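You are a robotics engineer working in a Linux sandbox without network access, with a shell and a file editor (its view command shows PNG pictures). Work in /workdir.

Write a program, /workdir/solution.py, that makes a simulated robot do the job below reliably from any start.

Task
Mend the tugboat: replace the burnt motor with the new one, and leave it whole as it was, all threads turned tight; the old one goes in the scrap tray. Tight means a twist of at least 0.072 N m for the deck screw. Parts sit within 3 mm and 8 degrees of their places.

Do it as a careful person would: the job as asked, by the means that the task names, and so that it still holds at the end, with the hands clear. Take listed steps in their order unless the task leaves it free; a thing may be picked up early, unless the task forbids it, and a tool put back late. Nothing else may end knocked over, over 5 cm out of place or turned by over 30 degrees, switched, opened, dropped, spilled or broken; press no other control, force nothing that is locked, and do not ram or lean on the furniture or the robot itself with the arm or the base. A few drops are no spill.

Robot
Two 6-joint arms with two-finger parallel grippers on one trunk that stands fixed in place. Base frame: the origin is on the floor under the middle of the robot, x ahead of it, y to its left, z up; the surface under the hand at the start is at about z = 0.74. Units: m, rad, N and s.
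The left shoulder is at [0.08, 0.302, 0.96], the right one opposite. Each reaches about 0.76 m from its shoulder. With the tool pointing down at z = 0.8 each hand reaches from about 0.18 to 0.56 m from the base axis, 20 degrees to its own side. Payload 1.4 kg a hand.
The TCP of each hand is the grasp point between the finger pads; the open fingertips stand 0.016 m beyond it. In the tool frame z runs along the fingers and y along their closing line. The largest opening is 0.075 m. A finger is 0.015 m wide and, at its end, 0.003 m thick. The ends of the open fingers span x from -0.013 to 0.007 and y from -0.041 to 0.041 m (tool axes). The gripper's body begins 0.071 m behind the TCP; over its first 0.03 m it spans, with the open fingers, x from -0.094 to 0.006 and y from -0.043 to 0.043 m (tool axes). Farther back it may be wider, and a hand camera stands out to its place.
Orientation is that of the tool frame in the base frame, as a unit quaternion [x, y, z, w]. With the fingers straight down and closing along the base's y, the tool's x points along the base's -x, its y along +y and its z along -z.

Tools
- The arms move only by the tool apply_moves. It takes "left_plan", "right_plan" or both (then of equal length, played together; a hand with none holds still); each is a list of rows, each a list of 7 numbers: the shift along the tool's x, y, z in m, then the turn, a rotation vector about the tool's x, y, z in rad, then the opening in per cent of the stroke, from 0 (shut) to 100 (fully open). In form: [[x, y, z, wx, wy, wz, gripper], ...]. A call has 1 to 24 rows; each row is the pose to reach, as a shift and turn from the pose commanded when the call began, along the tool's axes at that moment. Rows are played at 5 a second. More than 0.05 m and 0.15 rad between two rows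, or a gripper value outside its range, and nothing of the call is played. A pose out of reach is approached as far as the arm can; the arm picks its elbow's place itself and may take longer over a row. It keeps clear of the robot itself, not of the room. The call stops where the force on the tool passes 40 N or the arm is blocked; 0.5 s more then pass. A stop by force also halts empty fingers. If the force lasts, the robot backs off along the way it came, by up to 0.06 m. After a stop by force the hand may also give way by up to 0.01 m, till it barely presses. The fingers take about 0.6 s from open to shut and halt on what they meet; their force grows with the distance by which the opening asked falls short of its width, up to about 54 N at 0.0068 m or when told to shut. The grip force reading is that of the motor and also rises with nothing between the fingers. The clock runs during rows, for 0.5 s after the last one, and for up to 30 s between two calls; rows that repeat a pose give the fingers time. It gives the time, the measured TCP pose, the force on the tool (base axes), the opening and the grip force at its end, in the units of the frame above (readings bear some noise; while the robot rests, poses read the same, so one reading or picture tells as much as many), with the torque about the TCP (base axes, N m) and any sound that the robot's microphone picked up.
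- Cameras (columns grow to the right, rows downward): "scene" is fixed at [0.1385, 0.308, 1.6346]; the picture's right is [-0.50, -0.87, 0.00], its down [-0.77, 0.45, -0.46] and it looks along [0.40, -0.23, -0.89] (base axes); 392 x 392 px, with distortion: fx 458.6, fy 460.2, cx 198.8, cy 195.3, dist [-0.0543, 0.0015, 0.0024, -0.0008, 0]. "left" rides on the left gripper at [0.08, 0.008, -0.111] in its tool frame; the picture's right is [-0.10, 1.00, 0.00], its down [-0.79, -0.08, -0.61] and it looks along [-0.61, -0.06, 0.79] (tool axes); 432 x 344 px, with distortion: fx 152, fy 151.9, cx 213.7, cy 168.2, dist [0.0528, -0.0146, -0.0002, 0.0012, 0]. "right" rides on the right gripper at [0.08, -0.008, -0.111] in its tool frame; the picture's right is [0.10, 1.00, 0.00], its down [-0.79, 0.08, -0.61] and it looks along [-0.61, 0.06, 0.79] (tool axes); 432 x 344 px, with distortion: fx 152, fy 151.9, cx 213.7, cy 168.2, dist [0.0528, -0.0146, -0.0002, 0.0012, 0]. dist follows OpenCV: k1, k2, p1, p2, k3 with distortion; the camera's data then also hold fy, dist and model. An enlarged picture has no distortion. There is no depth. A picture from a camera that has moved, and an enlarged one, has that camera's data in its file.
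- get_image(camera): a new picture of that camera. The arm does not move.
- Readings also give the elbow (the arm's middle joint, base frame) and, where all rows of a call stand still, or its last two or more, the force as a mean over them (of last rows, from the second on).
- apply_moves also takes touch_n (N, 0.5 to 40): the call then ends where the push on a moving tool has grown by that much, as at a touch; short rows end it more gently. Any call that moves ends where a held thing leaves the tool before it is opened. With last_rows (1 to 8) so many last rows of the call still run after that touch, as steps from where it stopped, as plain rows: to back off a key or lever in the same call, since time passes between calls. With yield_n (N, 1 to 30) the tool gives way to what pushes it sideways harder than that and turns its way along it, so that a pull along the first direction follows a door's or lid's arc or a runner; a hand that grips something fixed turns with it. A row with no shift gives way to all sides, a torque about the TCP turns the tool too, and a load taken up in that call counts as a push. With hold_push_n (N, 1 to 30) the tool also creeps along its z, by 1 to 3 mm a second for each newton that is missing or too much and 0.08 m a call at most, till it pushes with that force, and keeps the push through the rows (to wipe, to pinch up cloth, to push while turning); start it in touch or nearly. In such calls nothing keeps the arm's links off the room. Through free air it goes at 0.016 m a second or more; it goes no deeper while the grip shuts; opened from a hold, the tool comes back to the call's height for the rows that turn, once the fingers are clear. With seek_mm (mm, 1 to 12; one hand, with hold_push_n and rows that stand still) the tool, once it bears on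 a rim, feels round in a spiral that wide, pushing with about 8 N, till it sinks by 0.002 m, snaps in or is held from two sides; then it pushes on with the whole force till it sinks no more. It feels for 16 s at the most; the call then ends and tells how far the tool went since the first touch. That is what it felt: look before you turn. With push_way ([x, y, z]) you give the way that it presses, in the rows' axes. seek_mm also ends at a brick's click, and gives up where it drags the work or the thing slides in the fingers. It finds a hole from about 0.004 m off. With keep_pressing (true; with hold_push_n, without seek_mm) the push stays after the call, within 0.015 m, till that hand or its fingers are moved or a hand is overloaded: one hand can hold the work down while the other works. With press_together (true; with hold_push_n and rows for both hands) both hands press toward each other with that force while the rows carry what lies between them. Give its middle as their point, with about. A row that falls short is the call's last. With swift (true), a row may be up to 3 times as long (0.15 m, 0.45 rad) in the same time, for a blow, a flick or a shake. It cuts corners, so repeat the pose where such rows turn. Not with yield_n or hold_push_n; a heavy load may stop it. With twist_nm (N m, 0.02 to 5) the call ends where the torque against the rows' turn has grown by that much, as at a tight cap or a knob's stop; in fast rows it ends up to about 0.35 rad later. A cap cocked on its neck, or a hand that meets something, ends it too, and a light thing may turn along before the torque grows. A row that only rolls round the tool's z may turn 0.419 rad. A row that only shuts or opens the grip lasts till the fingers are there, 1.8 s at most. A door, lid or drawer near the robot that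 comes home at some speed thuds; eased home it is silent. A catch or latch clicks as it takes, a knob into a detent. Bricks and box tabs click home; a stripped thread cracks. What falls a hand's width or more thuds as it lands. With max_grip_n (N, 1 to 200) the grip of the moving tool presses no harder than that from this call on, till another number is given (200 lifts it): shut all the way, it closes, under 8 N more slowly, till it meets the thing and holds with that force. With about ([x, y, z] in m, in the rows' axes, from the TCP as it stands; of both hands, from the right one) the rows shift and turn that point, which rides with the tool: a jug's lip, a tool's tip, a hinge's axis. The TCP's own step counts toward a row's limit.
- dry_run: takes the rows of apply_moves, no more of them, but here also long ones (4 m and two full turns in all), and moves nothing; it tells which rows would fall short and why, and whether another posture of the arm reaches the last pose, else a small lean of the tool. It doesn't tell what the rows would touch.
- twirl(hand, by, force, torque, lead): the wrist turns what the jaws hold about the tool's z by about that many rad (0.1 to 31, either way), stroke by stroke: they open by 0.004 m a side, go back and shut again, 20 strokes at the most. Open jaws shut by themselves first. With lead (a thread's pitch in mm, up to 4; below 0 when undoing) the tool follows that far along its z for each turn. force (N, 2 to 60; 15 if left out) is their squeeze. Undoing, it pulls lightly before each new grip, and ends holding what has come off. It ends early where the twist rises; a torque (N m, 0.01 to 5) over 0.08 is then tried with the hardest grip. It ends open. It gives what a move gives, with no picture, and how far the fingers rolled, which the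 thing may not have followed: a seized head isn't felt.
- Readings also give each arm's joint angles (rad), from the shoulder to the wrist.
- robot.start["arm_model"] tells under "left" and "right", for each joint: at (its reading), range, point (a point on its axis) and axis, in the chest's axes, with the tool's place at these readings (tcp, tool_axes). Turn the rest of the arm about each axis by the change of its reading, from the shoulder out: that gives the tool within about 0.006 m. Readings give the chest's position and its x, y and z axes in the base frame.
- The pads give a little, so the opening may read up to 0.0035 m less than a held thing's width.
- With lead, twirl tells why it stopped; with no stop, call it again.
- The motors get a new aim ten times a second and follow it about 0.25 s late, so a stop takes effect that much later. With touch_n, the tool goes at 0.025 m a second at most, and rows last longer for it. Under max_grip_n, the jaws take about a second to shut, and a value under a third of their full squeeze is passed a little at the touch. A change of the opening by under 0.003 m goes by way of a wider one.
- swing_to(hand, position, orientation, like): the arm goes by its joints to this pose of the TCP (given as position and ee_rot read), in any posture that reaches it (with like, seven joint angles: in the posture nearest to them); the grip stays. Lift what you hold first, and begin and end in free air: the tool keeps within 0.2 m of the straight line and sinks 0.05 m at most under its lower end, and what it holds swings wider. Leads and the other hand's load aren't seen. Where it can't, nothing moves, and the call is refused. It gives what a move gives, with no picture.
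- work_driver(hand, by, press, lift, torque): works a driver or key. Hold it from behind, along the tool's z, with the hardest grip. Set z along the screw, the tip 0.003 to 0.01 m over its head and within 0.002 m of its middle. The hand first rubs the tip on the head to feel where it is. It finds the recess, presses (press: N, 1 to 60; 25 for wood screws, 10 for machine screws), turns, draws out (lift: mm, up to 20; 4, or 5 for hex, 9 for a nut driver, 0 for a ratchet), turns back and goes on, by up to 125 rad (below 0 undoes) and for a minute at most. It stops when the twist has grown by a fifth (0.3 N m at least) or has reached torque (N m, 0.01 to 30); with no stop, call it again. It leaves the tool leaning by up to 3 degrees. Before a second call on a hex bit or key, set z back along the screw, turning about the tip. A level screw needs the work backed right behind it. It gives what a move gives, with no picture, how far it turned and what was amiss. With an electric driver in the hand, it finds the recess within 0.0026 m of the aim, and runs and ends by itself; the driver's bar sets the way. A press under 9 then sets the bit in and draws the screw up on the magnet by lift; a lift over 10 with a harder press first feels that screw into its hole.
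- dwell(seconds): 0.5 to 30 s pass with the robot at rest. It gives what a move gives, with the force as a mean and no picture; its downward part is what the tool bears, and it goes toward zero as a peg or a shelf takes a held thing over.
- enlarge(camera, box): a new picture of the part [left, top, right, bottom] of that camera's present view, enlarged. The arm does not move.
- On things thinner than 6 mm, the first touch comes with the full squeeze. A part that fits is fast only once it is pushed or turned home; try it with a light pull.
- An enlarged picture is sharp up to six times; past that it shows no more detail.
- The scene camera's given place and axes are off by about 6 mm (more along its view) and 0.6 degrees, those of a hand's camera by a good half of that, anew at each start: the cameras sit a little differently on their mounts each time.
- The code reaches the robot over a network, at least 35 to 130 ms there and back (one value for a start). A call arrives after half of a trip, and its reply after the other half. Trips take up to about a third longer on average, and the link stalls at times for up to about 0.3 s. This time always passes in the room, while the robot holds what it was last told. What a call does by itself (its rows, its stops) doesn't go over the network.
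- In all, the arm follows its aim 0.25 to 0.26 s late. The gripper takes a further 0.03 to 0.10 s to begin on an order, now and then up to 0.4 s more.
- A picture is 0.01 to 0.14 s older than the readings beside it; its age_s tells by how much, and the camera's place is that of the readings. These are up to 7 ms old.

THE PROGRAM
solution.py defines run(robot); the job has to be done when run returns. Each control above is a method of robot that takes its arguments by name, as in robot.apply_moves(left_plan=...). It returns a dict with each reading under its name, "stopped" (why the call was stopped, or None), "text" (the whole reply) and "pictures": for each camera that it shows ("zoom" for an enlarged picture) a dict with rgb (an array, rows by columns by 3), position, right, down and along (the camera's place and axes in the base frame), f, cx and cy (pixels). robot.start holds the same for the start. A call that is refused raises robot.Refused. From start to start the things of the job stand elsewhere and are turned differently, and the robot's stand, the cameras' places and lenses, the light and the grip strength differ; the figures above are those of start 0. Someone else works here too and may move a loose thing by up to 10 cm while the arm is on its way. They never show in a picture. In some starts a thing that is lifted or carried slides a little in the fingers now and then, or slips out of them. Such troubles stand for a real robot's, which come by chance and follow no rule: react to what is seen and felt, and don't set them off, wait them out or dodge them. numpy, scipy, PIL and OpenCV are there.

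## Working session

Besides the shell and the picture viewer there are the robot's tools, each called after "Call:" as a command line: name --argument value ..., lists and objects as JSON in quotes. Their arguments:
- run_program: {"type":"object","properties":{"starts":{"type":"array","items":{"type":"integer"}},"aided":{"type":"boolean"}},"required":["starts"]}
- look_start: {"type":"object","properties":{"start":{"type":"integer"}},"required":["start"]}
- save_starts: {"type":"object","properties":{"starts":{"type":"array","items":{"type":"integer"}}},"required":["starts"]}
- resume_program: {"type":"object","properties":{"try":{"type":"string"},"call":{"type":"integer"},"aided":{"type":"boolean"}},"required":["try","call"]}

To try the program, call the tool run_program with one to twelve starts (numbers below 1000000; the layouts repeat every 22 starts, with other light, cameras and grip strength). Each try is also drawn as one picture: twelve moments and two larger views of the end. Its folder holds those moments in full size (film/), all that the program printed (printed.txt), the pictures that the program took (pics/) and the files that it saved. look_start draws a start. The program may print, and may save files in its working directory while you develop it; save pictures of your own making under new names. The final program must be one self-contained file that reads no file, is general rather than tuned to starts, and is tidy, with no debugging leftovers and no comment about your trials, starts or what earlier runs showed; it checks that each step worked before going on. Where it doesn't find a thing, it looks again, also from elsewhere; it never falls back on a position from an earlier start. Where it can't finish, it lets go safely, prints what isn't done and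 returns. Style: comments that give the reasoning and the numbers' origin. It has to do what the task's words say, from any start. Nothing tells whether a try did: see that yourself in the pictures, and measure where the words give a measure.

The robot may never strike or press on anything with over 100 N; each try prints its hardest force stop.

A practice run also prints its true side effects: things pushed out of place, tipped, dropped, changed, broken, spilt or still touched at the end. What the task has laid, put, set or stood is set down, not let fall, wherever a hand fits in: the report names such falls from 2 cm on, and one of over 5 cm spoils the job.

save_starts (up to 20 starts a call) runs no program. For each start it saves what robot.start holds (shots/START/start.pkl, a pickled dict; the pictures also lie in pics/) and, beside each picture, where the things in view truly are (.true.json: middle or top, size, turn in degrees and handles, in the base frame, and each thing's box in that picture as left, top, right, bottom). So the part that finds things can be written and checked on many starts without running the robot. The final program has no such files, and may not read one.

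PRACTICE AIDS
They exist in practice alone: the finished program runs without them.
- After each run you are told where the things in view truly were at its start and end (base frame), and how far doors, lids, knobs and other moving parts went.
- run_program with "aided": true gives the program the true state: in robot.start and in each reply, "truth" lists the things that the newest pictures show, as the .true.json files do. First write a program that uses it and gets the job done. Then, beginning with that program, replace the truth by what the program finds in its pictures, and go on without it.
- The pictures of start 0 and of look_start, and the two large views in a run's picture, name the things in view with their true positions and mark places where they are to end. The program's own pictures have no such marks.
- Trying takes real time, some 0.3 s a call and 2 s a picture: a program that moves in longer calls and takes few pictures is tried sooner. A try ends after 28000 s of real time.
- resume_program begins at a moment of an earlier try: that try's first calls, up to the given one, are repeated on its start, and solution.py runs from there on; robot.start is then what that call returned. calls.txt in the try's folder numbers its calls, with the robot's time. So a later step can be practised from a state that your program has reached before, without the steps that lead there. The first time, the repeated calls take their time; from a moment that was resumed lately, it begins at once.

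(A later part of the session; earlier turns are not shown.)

Call:
run_program --starts '[46,47,48,49,50,51,52,53,54,55,56,57]'

```text
start 46: the program ran to its end; ended at 1347 s after 673 calls; force stops 0; side effects: none; picture: runs/058_start46/film.png
truly, at the start (base frame, m): tugboat hull middle [0.515, 0.076, 0.775], turned -90.0 degrees; new motor middle [0.366, 0.026, 0.748], turned -60.0 degrees; boat deck middle [0.515, 0.076, 0.805], turned -90.0 degrees; wheelhouse middle [0.515, 0.054, 0.808], turned -90.0 degrees; scrap tray top [0.581, -0.134, 0.744], turned -10.0 degrees; cross screwdriver middle [0.428, -0.18, 0.755], turned -64.0 degrees; scrap tray middle [0.581, -0.134, 0.752], turned -10.0 degrees; screw tray middle [0.625, 0.28, 0.746], turned -90.0 degrees
truly, at the end (base frame, m): tugboat hull middle [0.516, 0.075, 0.775], turned -90.0 degrees; new motor middle [0.516, 0.108, 0.772], turned 90.0 degrees; boat deck middle [0.516, 0.075, 0.805], turned -89.0 degrees; deck screw middle [0.525, 0.145, 0.789], turned -23.0 degrees; wheelhouse middle [0.516, 0.053, 0.808], turned -89.0 degrees; burnt motor middle [0.575, -0.131, 0.752], turned 140.0 degrees; scrap tray top [0.581, -0.134, 0.744], turned -10.0 degrees; cross screwdriver middle [0.428, -0.18, 0.755], turned -64.0 degrees; scrap tray middle [0.581, -0.134, 0.752], turned -10.0 degrees
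The new motor sits 0.7 mm and 2.8 degrees from its place.
The clip has snapped home.
The deck sits 0.1 mm and 0.7 degrees from its place.
The aft screw is tight at 0.17 N m.
The fore screw is tight at 0.17 N m.
The wheelhouse has snapped home.
The tugboat is mended.

start 47: the program ran to its end; ended at 718 s after 412 calls; force stops 0; side effects: none; picture: runs/058_start47/film.png
truly, at the start (base frame, m): tugboat hull middle [0.465, 0.026, 0.775], turned -90.0 degrees; new motor middle [0.589, -0.247, 0.748], turned 83.0 degrees; boat deck middle [0.465, 0.026, 0.805], turned -90.0 degrees; wheelhouse middle [0.465, 0.004, 0.808], turned -90.0 degrees; scrap tray top [0.457, -0.22, 0.744], turned 42.0 degrees; cross screwdriver middle [0.315, -0.195, 0.755], turned -107.0 degrees; scrap tray middle [0.457, -0.22, 0.752], turned 42.0 degrees; screw tray middle [0.575, 0.23, 0.746], turned -90.0 degrees
truly, at the end (base frame, m): tugboat hull middle [0.465, 0.025, 0.775], turned -89.0 degrees; new motor middle [0.543, -0.045, 0.748], turned 91.0 degrees; boat deck middle [0.401, 0.189, 0.761], turned -135.0 degrees; blue cell middle [0.481, 0.008, 0.769], turned -89.0 degrees; motor clip middle [0.37, -0.017, 0.749], turned -90.0 degrees; wheelhouse middle [0.37, 0.064, 0.756], turned -90.0 degrees; burnt motor middle [0.444, -0.205, 0.752], turned 128.0 degrees; scrap tray top [0.458, -0.221, 0.744], turned 42.0 degrees; cross screwdriver middle [0.315, -0.195, 0.755], turned -107.0 degrees; scrap tray middle [0.458, -0.221, 0.752], turned 42.0 degrees; screw tray middle [0.575, 0.23, 0.746], turned -90.0 degrees
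While trying to put the new motor in: the hand is stopped too high to let the new motor go
While trying to put the new motor in: the hand is stopped too high to let the new motor go
While trying to put the new motor in: the hand is stopped too high to let the new motor go
While trying to put the new motor in: the right arm was stopped on its way
Not done: put the new motor in; put the clip on; put the deck on; tighten the aft screw; tighten the fore screw; put the wheelhouse on; move the hands clear.

start 48: the program ran to its end; ended at 1239 s after 665 calls; force stops 0; side effects: none; picture: runs/058_start48/film.png
truly, at the start (base frame, m): tugboat hull middle [0.515, 0.126, 0.775], turned -90.0 degrees; new motor middle [0.383, 0.21, 0.748], turned -75.0 degrees; boat deck middle [0.515, 0.126, 0.805], turned -90.0 degrees; wheelhouse middle [0.515, 0.104, 0.808], turned -90.0 degrees; scrap tray top [0.526, -0.102, 0.744], turned -87.0 degrees; cross screwdriver middle [0.387, -0.067, 0.755], turned -80.0 degrees; scrap tray middle [0.526, -0.102, 0.752], turned -87.0 degrees; screw tray middle [0.625, 0.33, 0.746], turned -90.0 degrees
truly, at the end (base frame, m): tugboat hull middle [0.516, 0.125, 0.775], turned -90.0 degrees; new motor middle [0.516, 0.159, 0.772], turned 92.0 degrees; boat deck middle [0.516, 0.124, 0.805], turned -90.0 degrees; deck screw middle [0.525, 0.195, 0.789], turned -46.0 degrees; wheelhouse middle [0.516, 0.103, 0.808], turned -89.0 degrees; burnt motor middle [0.511, -0.089, 0.752], turned 139.0 degrees; scrap tray top [0.526, -0.103, 0.744], turned -87.0 degrees; cross screwdriver middle [0.387, -0.067, 0.755], turned -80.0 degrees; scrap tray middle [0.526, -0.103, 0.752], turned -87.0 degrees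; screw tray middle [0.625, 0.33, 0.746], turned -90.0 degrees
The new motor sits 2.1 mm and 2.3 degrees from its place.
The clip has snapped home.
The deck sits 0.4 mm and 0.7 degrees from its place.
The aft screw is tight at 0.17 N m.
The fore screw is tight at 0.16 N m.
The wheelhouse has snapped home.
The tugboat is mended.

start 49: the program ran to its end; ended at 1273 s after 681 calls; force stops 0; side effects: none; picture: runs/058_start49/film.png
truly, at the start (base frame, m): tugboat hull middle [0.515, 0.176, 0.775], turned -90.0 degrees; new motor middle [0.609, 0.101, 0.748], turned -106.0 degrees; boat deck middle [0.515, 0.176, 0.805], turned -90.0 degrees; wheelhouse middle [0.515, 0.154, 0.808], turned -90.0 degrees; scrap tray top [0.515, -0.032, 0.744], turned 136.0 degrees; cross screwdriver middle [0.393, -0.067, 0.755], turned -94.0 degrees; scrap tray middle [0.515, -0.032, 0.752], turned 136.0 degrees; screw tray middle [0.625, 0.38, 0.746], turned -90.0 degrees
truly, at the end (base frame, m): tugboat hull middle [0.514, 0.175, 0.775], turned -92.0 degrees; boat deck middle [0.514, 0.175, 0.805], turned -91.0 degrees; deck screw middle [0.525, 0.245, 0.789], turned -19.0 degrees; wheelhouse middle [0.514, 0.153, 0.808], turned -90.0 degrees; burnt motor middle [0.509, -0.032, 0.752], turned -36.0 degrees; scrap tray top [0.515, -0.032, 0.744], turned 136.0 degrees; cross screwdriver middle [0.393, -0.067, 0.755], turned -94.0 degrees; screw tray middle [0.625, 0.38, 0.746], turned -90.0 degrees; scrap tray middle [0.515, -0.032, 0.752], turned 136.0 degrees
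The new motor sits 1.1 mm and 0.9 degrees from its place.
The clip has snapped home.
The deck sits 1.3 mm and 1.0 degrees from its place.
The aft screw is tight at 0.17 N m.
The fore screw is tight at 0.17 N m.
The wheelhouse has snapped home.
The tugboat is mended.

start 50: the program ran to its end; ended at 757 s after 399 calls; force stops 0; side effects: none; picture: runs/058_start50/film.png
truly, at the start (base frame, m): tugboat hull middle [0.565, 0.176, 0.775], turned -90.0 degrees; new motor middle [0.481, 0.088, 0.748], turned -73.0 degrees; boat deck middle [0.565, 0.176, 0.805], turned -90.0 degrees; wheelhouse middle [0.565, 0.154, 0.808], turned -90.0 degrees; scrap tray top [0.555, -0.072, 0.744], turned -87.0 degrees; cross screwdriver middle [0.423, -0.049, 0.755], turned -110.0 degrees; scrap tray middle [0.555, -0.072, 0.752], turned -87.0 degrees
truly, at the end (base frame, m): tugboat hull middle [0.565, 0.175, 0.775], turned -90.0 degrees; new motor middle [0.473, 0.121, 0.748], turned 60.0 degrees; boat deck middle [0.485, 0.371, 0.761], turned -91.0 degrees; blue cell middle [0.581, 0.157, 0.769], turned -90.0 degrees; motor clip middle [0.391, 0.212, 0.749], turned -89.0 degrees; wheelhouse middle [0.47, 0.21, 0.756], turned -90.0 degrees; burnt motor middle [0.553, -0.069, 0.752], turned 147.0 degrees; scrap tray top [0.556, -0.072, 0.744], turned -87.0 degrees; cross screwdriver middle [0.423, -0.049, 0.755], turned -110.0 degrees; scrap tray middle [0.556, -0.072, 0.752], turned -87.0 degrees
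While trying to put the new motor in: the left arm does not reach
While trying to put the new motor in: the left arm does not reach
While trying to put the new motor in: the left arm does not reach
While trying to put the new motor in: the left arm does not reach
Not done: put the new motor in; put the clip on; put the deck on; tighten the aft screw; tighten the fore screw; put the wheelhouse on; move the hands clear.

start 51: the program ran to its end; ended at 1400 s after 713 calls; force stops 0; side effects: none; picture: runs/058_start51/film.png
truly, at the start (base frame, m): tugboat hull middle [0.515, 0.026, 0.775], turned -90.0 degrees; new motor middle [0.405, 0.022, 0.748], turned 171.0 degrees; boat deck middle [0.515, 0.026, 0.805], turned -90.0 degrees; wheelhouse middle [0.515, 0.004, 0.808], turned -90.0 degrees; scrap tray top [0.562, -0.193, 0.744], turned -64.0 degrees; cross screwdriver middle [0.363, -0.138, 0.755], turned -79.0 degrees; scrap tray middle [0.562, -0.193, 0.752], turned -64.0 degrees; screw tray middle [0.625, 0.23, 0.746], turned -90.0 degrees
truly, at the end (base frame, m): tugboat hull middle [0.516, 0.027, 0.775], turned -89.0 degrees; new motor middle [0.516, 0.06, 0.772], turned 90.0 degrees; boat deck middle [0.516, 0.026, 0.805], turned -88.0 degrees; wheelhouse middle [0.516, 0.005, 0.808], turned -89.0 degrees; burnt motor middle [0.548, -0.179, 0.752], turned 135.0 degrees; scrap tray top [0.562, -0.193, 0.744], turned -64.0 degrees; cross screwdriver middle [0.363, -0.138, 0.755], turned -79.0 degrees; scrap tray middle [0.562, -0.193, 0.752], turned -64.0 degrees
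The new motor sits 0.2 mm and 1.3 degrees from its place.
The clip has snapped home.
The deck sits 0.3 mm and 0.5 degrees from its place.
The aft screw is tight at 0.11 N m.
The fore screw is tight at 0.22 N m.
The wheelhouse has snapped home.
The tugboat is mended.

start 52: the program ran to its end; ended at 1286 s after 681 calls; force stops 0; side effects: none; picture: runs/058_start52/film.png
truly, at the start (base frame, m): tugboat hull middle [0.465, 0.176, 0.775], turned -90.0 degrees; new motor middle [0.557, 0.111, 0.748], turned -5.0 degrees; boat deck middle [0.465, 0.176, 0.805], turned -90.0 degrees; wheelhouse middle [0.465, 0.154, 0.808], turned -90.0 degrees; scrap tray top [0.551, -0.109, 0.744], turned 157.0 degrees; cross screwdriver middle [0.387, -0.123, 0.755], turned -100.0 degrees; scrap tray middle [0.551, -0.109, 0.752], turned 157.0 degrees; screw tray middle [0.575, 0.38, 0.746], turned -90.0 degrees
truly, at the end (base frame, m): tugboat hull middle [0.466, 0.175, 0.775], turned -89.0 degrees; boat deck middle [0.466, 0.174, 0.805], turned -88.0 degrees; deck screw middle [0.473, 0.245, 0.789], turned -52.0 degrees; wheelhouse middle [0.466, 0.153, 0.808], turned -88.0 degrees; burnt motor middle [0.543, -0.102, 0.752], turned 140.0 degrees; scrap tray top [0.551, -0.109, 0.744], turned 157.0 degrees; cross screwdriver middle [0.387, -0.123, 0.755], turned -100.0 degrees; screw tray middle [0.575, 0.38, 0.746], turned -90.0 degrees; scrap tray middle [0.551, -0.109, 0.752], turned 157.0 degrees
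The new motor sits 0.8 mm and 0.9 degrees from its place.
The clip has snapped home.
The deck sits 0.2 mm and 0.6 degrees from its place.
The aft screw is tight at 0.20 N m.
The fore screw is tight at 0.18 N m.
The wheelhouse has snapped home.
The tugboat is mended.

start 53: the program ran to its end; ended at 1228 s after 623 calls; force stops 0; side effects: none; picture: runs/058_start53/film.png
truly, at the start (base frame, m): tugboat hull middle [0.415, 0.176, 0.775], turned -90.0 degrees; new motor middle [0.527, 0.048, 0.748], turned -148.0 degrees; boat deck middle [0.415, 0.176, 0.805], turned -90.0 degrees; wheelhouse middle [0.415, 0.154, 0.808], turned -90.0 degrees; scrap tray top [0.573, -0.073, 0.744], turned -135.0 degrees; cross screwdriver middle [0.362, -0.091, 0.755], turned -96.0 degrees; screw tray middle [0.525, 0.38, 0.746], turned -90.0 degrees; scrap tray middle [0.573, -0.073, 0.752], turned -135.0 degrees; tugboat leaflet middle [0.694, 0.265, 0.873], turned -92.0 degrees
truly, at the end (base frame, m): tugboat hull middle [0.416, 0.175, 0.775], turned -89.0 degrees; boat deck middle [0.416, 0.175, 0.805], turned -88.0 degrees; deck screw middle [0.424, 0.245, 0.789], turned -16.0 degrees; wheelhouse middle [0.416, 0.153, 0.808], turned -88.0 degrees; burnt motor middle [0.556, -0.061, 0.752], turned 144.0 degrees; scrap tray top [0.573, -0.073, 0.744], turned -135.0 degrees; cross screwdriver middle [0.362, -0.091, 0.755], turned -96.0 degrees; screw tray middle [0.525, 0.38, 0.746], turned -90.0 degrees; scrap tray middle [0.573, -0.073, 0.752], turned -135.0 degrees
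The new motor sits 0.5 mm and 0.7 degrees from its place.
The clip has snapped home.
The deck sits 0.3 mm and 0.8 degrees from its place.
The aft screw is tight at 0.14 N m.
The fore screw is tight at 0.17 N m.
The wheelhouse has snapped home.
The tugboat is mended.

start 54: the program ran to its end; ended at 1428 s after 718 calls; force stops 0; side effects: none; picture: runs/058_start54/film.png
truly, at the start (base frame, m): tugboat hull middle [0.515, 0.076, 0.775], turned -90.0 degrees; new motor middle [0.666, 0.021, 0.748], turned -95.0 degrees; boat deck middle [0.515, 0.076, 0.805], turned -90.0 degrees; wheelhouse middle [0.515, 0.054, 0.808], turned -90.0 degrees; scrap tray top [0.615, -0.151, 0.744], turned 87.0 degrees; cross screwdriver middle [0.395, -0.084, 0.755], turned -74.0 degrees; scrap tray middle [0.615, -0.151, 0.752], turned 87.0 degrees; screw tray middle [0.625, 0.28, 0.746], turned -90.0 degrees
truly, at the end (base frame, m): tugboat hull middle [0.516, 0.075, 0.775], turned -90.0 degrees; new motor middle [0.515, 0.109, 0.772], turned 90.0 degrees; boat deck middle [0.516, 0.075, 0.805], turned -88.0 degrees; wheelhouse middle [0.516, 0.053, 0.808], turned -88.0 degrees; burnt motor middle [0.616, -0.151, 0.752], turned 14.0 degrees; scrap tray top [0.615, -0.151, 0.744], turned 87.0 degrees; cross screwdriver middle [0.395, -0.084, 0.755], turned -74.0 degrees; scrap tray middle [0.615, -0.151, 0.752], turned 87.0 degrees; screw tray middle [0.625, 0.28, 0.746], turned -90.0 degrees
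The new motor sits 0.5 mm and 1.5 degrees from its place.
The clip has snapped home.
The deck sits 0.3 mm and 0.7 degrees from its place.
The aft screw is tight at 0.15 N m.
The fore screw is tight at 0.18 N m.
The wheelhouse has snapped home.
The tugboat is mended.

start 55: the program ran to its end; ended at 1316 s after 702 calls; force stops 0; side effects: none; picture: runs/058_start55/film.png
truly, at the start (base frame, m): tugboat hull middle [0.515, 0.176, 0.775], turned -90.0 degrees; new motor middle [0.531, -0.024, 0.748], turned 120.0 degrees; boat deck middle [0.515, 0.176, 0.805], turned -90.0 degrees; wheelhouse middle [0.515, 0.154, 0.808], turned -90.0 degrees; scrap tray top [0.633, -0.03, 0.744], turned 81.0 degrees; cross screwdriver middle [0.5, -0.194, 0.755], turned -91.0 degrees; scrap tray middle [0.633, -0.03, 0.752], turned 81.0 degrees; screw tray middle [0.625, 0.38, 0.746], turned -90.0 degrees
truly, at the end (base frame, m): tugboat hull middle [0.516, 0.175, 0.775], turned -89.0 degrees; new motor middle [0.515, 0.209, 0.772], turned 91.0 degrees; boat deck middle [0.516, 0.174, 0.805], turned -88.0 degrees; deck screw middle [0.523, 0.245, 0.789], turned -51.0 degrees; wheelhouse middle [0.517, 0.153, 0.808], turned -87.0 degrees; burnt motor middle [0.612, -0.022, 0.752], turned 152.0 degrees; scrap tray top [0.632, -0.03, 0.744], turned 82.0 degrees; cross screwdriver middle [0.5, -0.194, 0.755], turned -91.0 degrees; screw tray middle [0.625, 0.38, 0.746], turned -90.0 degrees
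The new motor sits 0.8 mm and 1.1 degrees from its place.
The clip has snapped home.
The deck sits 0.2 mm and 0.6 degrees from its place.
The aft screw is tight at 0.16 N m.
The fore screw is tight at 0.12 N m.
The wheelhouse has snapped home.
The tugboat is mended.

start 56: the program ran to its end; ended at 675 s after 375 calls; force stops 0; side effects: tug motor is still touched; picture: runs/058_start56/film.png
truly, at the start (base frame, m): tugboat hull middle [0.515, 0.176, 0.775], turned -90.0 degrees; new motor middle [0.625, 0.027, 0.748], turned -153.0 degrees; boat deck middle [0.515, 0.176, 0.805], turned -90.0 degrees; wheelhouse middle [0.515, 0.154, 0.808], turned -90.0 degrees; scrap tray top [0.666, -0.087, 0.744], turned -141.0 degrees; cross screwdriver middle [0.417, -0.063, 0.755], turned -117.0 degrees; screw tray middle [0.625, 0.38, 0.746], turned -90.0 degrees
truly, at the end (base frame, m): tugboat hull middle [0.514, 0.175, 0.775], turned -90.0 degrees; new motor middle [0.255, -0.294, 0.969], turned 179.0 degrees; boat deck middle [0.437, 0.372, 0.761], turned -91.0 degrees; blue cell middle [0.53, 0.157, 0.769], turned -90.0 degrees; motor clip middle [0.42, 0.13, 0.749], turned -89.0 degrees; deck screw middle [0.447, 0.442, 0.746], turned 50.0 degrees; wheelhouse middle [0.419, 0.212, 0.756], turned -91.0 degrees; burnt motor middle [0.675, -0.085, 0.752], turned 18.0 degrees; scrap tray top [0.666, -0.087, 0.744], turned -141.0 degrees; cross screwdriver middle [0.417, -0.063, 0.755], turned -117.0 degrees; screw tray middle [0.625, 0.38, 0.746], turned -90.0 degrees
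While trying to put the new motor in: the right arm was stopped on its way
While trying to put the new motor in: the right arm was stopped on its way
While trying to put the new motor in: the right arm was stopped on its way
While trying to put the new motor in: the right arm was stopped on its way
While drawing back: the right arm was stopped on its way
Not done: put the new motor in; put the clip on; put the deck on; tighten the aft screw; tighten the fore screw; put the wheelhouse on; move the hands clear.

start 57: the program ran to its end; ended at 1349 s after 701 calls; force stops 0; side effects: none; picture: runs/058_start57/film.png
truly, at the start (base frame, m): tugboat hull middle [0.465, 0.026, 0.775], turned -90.0 degrees; new motor middle [0.376, -0.17, 0.748], turned -120.0 degrees; boat deck middle [0.465, 0.026, 0.805], turned -90.0 degrees; wheelhouse middle [0.465, 0.004, 0.808], turned -90.0 degrees; scrap tray top [0.528, -0.292, 0.744], turned 168.0 degrees; cross screwdriver middle [0.387, -0.314, 0.755], turned -79.0 degrees; scrap tray middle [0.528, -0.292, 0.752], turned 168.0 degrees; screw tray middle [0.575, 0.23, 0.746], turned -90.0 degrees
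truly, at the end (base frame, m): tugboat hull middle [0.464, 0.025, 0.775], turned -91.0 degrees; new motor middle [0.465, 0.059, 0.772], turned 89.0 degrees; boat deck middle [0.464, 0.024, 0.805], turned -90.0 degrees; wheelhouse middle [0.464, 0.003, 0.808], turned -91.0 degrees; burnt motor middle [0.533, -0.292, 0.752], turned 0.0 degrees; scrap tray top [0.528, -0.292, 0.744], turned 168.0 degrees; cross screwdriver middle [0.387, -0.314, 0.755], turned -79.0 degrees; scrap tray middle [0.528, -0.292, 0.752], turned 168.0 degrees; screw tray middle [0.575, 0.23, 0.746], turned -90.0 degrees
The new motor sits 0.8 mm and 0.5 degrees from its place.
The clip has snapped home.
The deck sits 0.2 mm and 0.5 degrees from its place.
The aft screw is tight at 0.22 N m.
The fore screw is tight at 0.22 N m.
The wheelhouse has snapped home.
The tugboat is mended.
```

```bash
cd /workdir/runs; ls 058_start56; ls 058_start56/pics | tail -3; tail -n 32 058_start56/calls.txt | cut -c1-330
```

```text
calls.txt
film
film.png
pics
printed.txt
solution.py
404_zoom.png
409_zoom.json
409_zoom.png
344 618.7 s apply_moves
345 618.9 s enlarge
346 619.4 s enlarge
347 619.9 s enlarge
348 620.5 s enlarge
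349 621.3 s enlarge
350 622.0 s enlarge
351 622.6 s enlarge
352 625.2 s apply_moves
353 625.4 s enlarge
354 625.8 s enlarge
355 627.2 s apply_moves
356 628.6 s apply_moves
357 628.8 s enlarge
358 630.8 s apply_moves
359 632.6 s apply_moves
360 634.6 s apply_moves
361 636.9 s apply_moves
362 637.0 s enlarge
363 643.0 s apply_moves
364 645.2 s apply_moves
365 647.5 s apply_moves
366 649.0 s apply_moves
367 651.6 s apply_moves
368 653.8 s apply_moves
369 656.6 s apply_moves
370 658.9 s apply_moves
371 660.0 s apply_moves
372 661.1 s apply_moves
373 666.9 s apply_moves
374 672.4 s apply_moves
375 674.6 s apply_moves
```

```bash
cd /workdir/runs; grep -n -i -E 'stop|reach|meet' 058_start47/calls.txt | cut -c1-330 | tail; echo; tail -n 22 058_start50/calls.txt | cut -c1-250
```

```text
378 726.9 s apply_moves
379 728.1 s apply_moves
380 728.9 s apply_moves
381 728.9 s enlarge
382 729.2 s enlarge
383 732.1 s apply_moves
384 732.1 s enlarge
385 732.5 s enlarge
386 738.2 s apply_moves
387 739.7 s apply_moves
388 739.8 s enlarge
389 739.8 s enlarge
390 740.1 s enlarge
391 741.6 s apply_moves
392 744.1 s apply_moves
393 745.3 s apply_moves
394 746.4 s apply_moves
395 747.2 s apply_moves
396 749.2 s apply_moves
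397 751.3 s apply_moves
398 755.8 s apply_moves
399 756.8 s apply_moves
```

```bash
cd /workdir/dev; wc -l src/*; cat src/d_arm.py
```

```text
  121 src/a_geometry.py
  181 src/b_shapes.py
  210 src/c_vision.py
  300 src/d_arm.py
  282 src/e_bench.py
  389 src/f_parts.py
  273 src/g_job.py
   12 src/h_run.py
 1768 total
# -------------------------------------------------------------------------------------------------------------- arms

class Link:
    """The robot, its newest readings and sounds, and the stand's pose in its base frame."""

    def __init__(self, robot):
        self.robot, self.reading, self.heard = robot, robot.start, ''
        self.stand = level(480, 100, 740)  # the middle of the table before the robot, until the stand is found

    def call(self, name, **arguments):
        reply = getattr(self.robot, name)(**arguments)
        if 'left_position' in reply:
            self.reading = reply
        self.heard += ''.join(line for line in reply['text'].splitlines() if 'heard' in line)
        return reply


class Chain:
    """An arm's kinematics in the base frame. Of the seven joints listed, the third is a dummy."""
    USED = [0, 1, 3, 4, 5, 6]

    def __init__(self, model, chest):
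        self.zero, self.range = np.array(model['at'])[self.USED], np.array(model['range'])[self.USED]
        self.range[2, 0] = .5  # with a straighter elbow the arm no longer follows in and out
        self.points = apply(chest, 1000 * np.array(model['point'])[self.USED])
        self.axes = unit(np.array(model['axis'])[self.USED]) @ chest[:3, :3].T
        self.length = np.linalg.norm(np.diff(self.points[1:4], axis=0), axis=1).sum()  # upper arm and forearm
        axes = Rotation.from_matrix(np.array(model['tool_axes']).T).as_matrix()
        self.tool = chest @ pose(1000 * np.array(model['tcp']), axes)

    def forward(self, q):
        """The tool's pose and its change per radian of each joint."""
        R, p, points, axes = np.eye(3), np.zeros(3), [], []
        for point, axis, angle in zip(self.points, self.axes, q - self.zero):
            points.append(R @ point + p)
            axes.append(R @ axis)
            R = R @ rot(axis * angle)
            p = points[-1] - R @ point
        T = pose(p, R) @ self.tool
        return T, np.r_[np.cross(axes, T[:3, 3] - points).T, np.transpose(axes)]

    def solve(self, T, q=None):
        """Joint angles for a tool pose, or None if the arm is too short."""
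        if q is None:
            wrist = apply(T, WRIST) - self.points[0]
            swing, across = -np.radians(bearing(wrist)), unit(np.array([-wrist[1], wrist[0], 0]))
            shoulder = rot(self.axes[0] * (swing - self.zero[0])) @ (self.points[1] - self.points[0])
            fourth = wrist + 74 * unit(across * (across @ T[:3, 2]) - T[:3, 2])  # that joint is 74 mm from the wrist
            if np.linalg.norm(fourth - shoulder) > self.length:
                return None
            # Start with the elbow up, the shoulder turned to the wrist, and the last joint making up the yaw.
            q = np.array([swing, .7, 1.3, 1, 1.57, np.radians(hand_yaw(T)) + swing])
        weight = np.array([.005, .005, .005, 1, 1, 1])
        for _ in range(20):
            F, J = self.forward(q)
            error, J = difference(F, T) * weight, J * weight[:, None]
            if np.abs(error).max() < 3e-4:
                return (q + np.pi) % (2 * np.pi) - np.pi
            step = np.linalg.solve(J.T @ J + 2e-4 * np.eye(6), J.T @ error)
            q = q + step * min(1, .6 / np.abs(step).max())
            q[2] = max(q[2], .25)
        return None

    def margin(self, q):
        """How far the nearest joint is from its end, in rad. The elbow, which loses accuracy early, counts a third."""
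        if q is None:
            return -1.
        return min(((q - self.range[:, 0]) / [1, 1, 3, 1, 1, 1]).min(), (self.range[:, 1] - q).min())


class Arm:
    """One arm with its camera. It takes true tool poses in the stand's frame and makes up for the arm's errors."""
    # Friction keeps each joint this far behind its command (rad), measured on slow moves in free air.
    LAG = np.array([2, 6, 4.5, 10, 11, 11]) * 1e-3
    STIFFNESS = np.array([320, 380, 350, 20, 20, 10])  # N m/rad, measured by pressing on the table
    # What the readings may be off by: the stand's pose (3 x mm, 3 x rad), each joint's zero, and the play of each
    # joint, which changes sides with its motion (rad).
    DOUBT = np.r_[10, 10, 6, .003, .003, .02, .012, .012, .015, .025, .025, .03, .003, .002, .002, .003, .003, .005]
    DRIFT = np.array([2, 1.5, 1.5, 2, 2.5, 3]) * 1e-3  # what that leaves unexplained from one look to the next

    def __init__(self, link, name):
        self.link, self.name, self.lens = link, name, Lens(link, name)
        start = link.robot.start
        axes = Rotation.from_matrix(np.array(start['chest axes']).T).as_matrix()
        self.chain = Chain(start['arm_model'][name], pose(1000 * np.array(start['chest position']), axes))
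        self.eye = inv(self.read) @ self.lens.pose
        self.errors, self.doubt, self.looked_at = np.zeros(18), np.diag(self.DOUBT ** 2), self.q
        self.command, self.planned, self.sides, self.lost = self.read, self.q, np.zeros(6), False
        self.aim, self.opening, self.trim = self.true, 75., np.zeros(3)
        # The part in the hand (name, pose in the tool frame), how it is held, and its pose when it was taken.
        self.load = self.grip = self.taken = None

    def value(self, key):
        return self.link.reading[f'{self.name}_{key}']

    @property
    def read(self):
        return pose(1000 * np.array(self.value('position')), Rotation.from_quat(self.value('ee_rot')).as_matrix())

    @property
    def q(self):
        return np.array(self.value('joint angles'))[Chain.USED]

    @property
    def gap(self):
        return 1000 * self.value('finger_gap')

    @property
    def true(self):
        return inv(self.link.stand) @ nudged(self.read, self.effect(self.q) @ self.errors)

    @property
    def shoulder(self):
        return apply(inv(self.link.stand), self.chain.points[0])

    @property
    def astray(self):
        """The way from the fingertips to where they were sent."""
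        return apply(self.aim, TIP) - apply(self.true, TIP)

    @property
    def unsure(self):
        """By how many mm the tool's place is in doubt."""
        H = self.effect(self.q)[:3]
        return np.sqrt(np.trace(H @ self.doubt @ H.T))

    def effect(self, q):
        """How each of the errors shifts and turns the tool, in the base frame."""
        T, J = self.chain.forward(q)
        shift = np.eye(6)
        shift[:3, 3:] = np.cross(np.eye(3), T[:3, 3] - self.link.stand[:3, 3]).T
        return np.c_[shift, J, J * self.sides]

    def joints(self, T, q=None):
        """The joint readings at which the tool is truly at T (None if it can't be), and the pose read there."""
        T = read = self.link.stand @ T
        near = self.q if q is None else q
        for _ in range(1 if q is not None else 2):
            read = nudged(T, -self.effect(near) @ self.errors)
            q = self.chain.solve(read, q)
            if q is None:
                break
            near = q
        return q, read

    def margin(self, *poses):
        """The least joint margin over these poses; none where the wrist would come close to the robot's trunk."""
        worst = 9.
        for T in poses:
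            wrist = apply(self.link.stand @ T, WRIST - 34 * UP)
            worst = min(worst, self.chain.margin(self.joints(T)[0]) if wrist[0] > 170 else -1)
            if worst < 0:
                break
        return worst

    def pose_at(self, q):
        return inv(self.link.stand) @ nudged(self.chain.forward(q)[0], self.effect(q) @ self.errors)

    def halt(self):
        """After a stop the robot's command is the pose that it has got to."""
        self.command, self.planned, self.aim, self.lost = self.read, self.q, self.true, True

    def follow(self, poses, push=0., free=True, lead=.8, **options):
        """Move through the poses, one a row. Returns whether it got through them without a stop.

        Each joint is commanded ahead by lead times its lag, and by as much as it yields when the fingertips press
        down with push N (one number, or one for each pose). A free move ends in the air, so what it misses by tells
        how far the robot's command is from the one kept here.
        """
        rows, size = [], 2.5 if options.get('swift') else 1
        for T, force in zip(poses, np.broadcast_to(push, len(poses))):
            q, read = self.joints(T, self.planned)
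            if self.chain.margin(q) < 0:
                raise Failed(f'the {self.name} arm does not reach')
            # Under 0.9 rad at the elbow the hand trails its readings by up to 20 mm, unless it goes at 0.1 rad/s.
            slow = abs(min(q[2], .9) - min(self.planned[2], .9)) / .02
            self.sides = np.clip(self.sides + 4 * (q - self.planned) / self.LAG, -1, 1)
            self.planned, self.aim, J = q, T, self.chain.forward(q)[1]
            torques = J.T @ np.r_[-UP, np.cross(read[:3, :3] @ TIP, -UP)] * force / 1000
            command = pose(self.trim) @ nudged(read, J @ (lead * self.sides * self.LAG + torques / self.STIFFNESS))
            rows += between((rows or [self.command])[-1], command, 48 * size, .147 * size, slow)  # a row's limits
        for k in range(0, len(rows), 24):
            steps = [inv(self.command) @ T for T in rows[k:k + 24]]
            plan = [[*(T[:3, 3] / 1000).tolist(), *rotvec(T).tolist(), self.opening / .75] for T in steps]
            reply = self.link.call('apply_moves', **{self.name + '_plan': plan}, **options)
            self.command = rows[k:k + 24][-1]
            slipped = self.load and self.gap < self.grip.width - 3.5
            if slipped or reply['stopped'] or 'out of reach' in reply['text']:
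                self.halt()
                if slipped:
                    raise Slipped(f'the {self.load[0]} has slipped out of the fingers')
                return False
        if free and not np.any(push):
            self.command = nudged(self.command, (.9 if self.lost else .2) * difference(read, self.read))
            self.lost = False
        return True

    def press(self, force, start=0.):
        """Press down (below 0: pull up) with about this force in N, from the height at which the tool now is."""
        T = raised(self.aim, -self.astray[2])
        forces = np.linspace(start, force, 2 + int(abs(force - start) / 3))[1:]
        self.follow([T] * len(forces), forces, free=False, lead=0)

    def move(self, T, step=20., **options):
        self.follow(between(self.aim, T, step) + [T], **options)

    def creep(self, T, step=3.):
        """Go on to T, making up for most of what the last move missed by (part of that is chance, some 0.5 mm)."""
        self.trim = np.clip(self.trim + .7 * self.link.stand[:3, :3] @ self.astray, -4, 4)
        self.move(T, step, free=False)

    def jaws(self, opening, force=None):
        """Set the opening in mm. The command stays as it is, so the hand goes on pressing if it was."""
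        self.opening = float(opening)
        plan = [[0, 0, 0, 0, 0, 0, self.opening / .75]] * (3 if force else 2)
        limit = {'max_grip_n': force} if force else {}
        for _ in range(3):
            if not self.link.call('apply_moves', **{self.name + '_plan': plan}, **limit)['stopped']:
                break
            self.halt()

    def release(self):
        """Let go of the load, if there is one."""
        if self.load:
            self.load = None
            self.jaws(self.grip.opening)

    def screens(self):
        """The hand and its load, as things that stand in the way of a camera."""
        load = [(SHAPES[self.load[0]], self.load[1])] if self.load else []
        return [Body(hand_shape(self.gap), self.true, riders=load)]

    def limbs(self):
        """Upper arm, forearm, wrist and camera stalk as thick beams."""
        shoulder, elbow = apply(inv(self.link.stand), [self.chain.points[1], 1000 * np.array(self.value('elbow'))])
        wrist, palm, camera = apply(self.true, [(-30, 0, -240), (-44, 0, -120), (70, 0, -120)])
        beams = ((shoulder, elbow, 50), (elbow, wrist, 55), (wrist, palm, 60), (palm, camera, 40))
        return Body(Shape(solids=[Solid(np.vstack([end + box(*[(-r, r)] * 3) for end in ends])) for *ends, r in beams]),
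                    np.eye(4))

    def outline(self):
        """Points on the hand and its load that would touch something first, in the tool frame."""
        if self.load:
            return np.r_[hand_points(self.gap), apply(self.load[1], SHAPES[self.load[0]].corners)]
        return hand_points(self.opening)

    def shoot(self, points=None, margin=0., screens=()):
        return self.lens.shoot(self.true @ self.eye, points, margin, [*self.screens(), *screens])

    def calibrate(self):
        """Find where the camera really sits on the hand, from how it sees the fingers at two openings."""
        shots = []
        for opening in (25, 75):
            self.jaws(opening, 200)
            fingers = Body(Shape([hand_shape((self.gap + opening) / 2).fixed]), np.eye(4))
            shots.append((self.lens.shoot(self.eye, box((-25, 6), (-50, 50), (-24, 16)), 4), fingers))
        view, fingers = shots[0]
        view.swing_camera([fingers], 16)
        # The camera's tilt is known better than its place, so the shift found is put down to the place.
        place = TIP + self.eye[:3, :3] @ view.camera[:3, :3].T @ (view.camera[:3, 3] - TIP)
        change = np.r_[place - self.eye[:3, 3], 0, 0, 0]

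        def misfit(change):
            errors = [change / [2, 2, 2, .004, .004, .004]]
            for (view, _), (points, goal, normal, weight) in zip(shots, found):
                view.camera = nudged(self.eye, change)
                errors.append(((goal - view.pixels(points)) * normal).sum(1)[weight > 0])
            return np.concatenate(errors)
        for span in (8, 4, 3):
            for view, _ in shots:
                view.camera = nudged(self.eye, change)
            found = [view.matches(fingers, [], span) for view, fingers in shots]
            change = least_squares(misfit, change, loss='cauchy', f_scale=.6, x_scale=[1, 1, 1] + [1e-3] * 3).x
        self.eye = nudged(self.eye, change)

    def learn(self, view, bodies):
        """Fit a view of this hand's camera and update the errors by it (a Kalman step). False if it fits badly."""
        q, doubt = self.q, self.doubt.copy()
        doubt[6:12, 6:12] += np.diag(self.DRIFT ** 2 + (.008 * (q - self.looked_at)) ** 2)
        H = np.kron(np.eye(2), self.link.stand[:3, :3].T) @ self.effect(q)
        prior, expected, starts = H @ doubt @ H.T, self.true @ self.eye, [body.T for body in bodies]
        for wide in ((True,) if self.unsure > 6 else (False, True)):
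            view.camera = expected.copy()
            for body, T in zip(bodies, starts):
                body.T = T
            if wide:
                view.swing_camera(bodies, min(60, .16 * view.f), turns=range(-6, 7, 2), zooms=np.linspace(-.08, .08, 5))
            else:
                view.swing_camera(bodies, 10)
            change, left = view.fit(bodies, prior, self.true[:3, 3], expected)
            if sum(b.matched for b in bodies) > max(40, .55 * sum(b.seen for b in bodies)):
                gain = doubt @ H.T @ np.linalg.inv(prior)
                self.errors = self.errors + gain @ change
                self.doubt, self.looked_at = doubt - gain @ (prior - left) @ gain.T, q
                self.aim = self.aim @ inv(expected @ inv(self.eye)) @ self.true
                return True
        view.camera = expected
        return False
```

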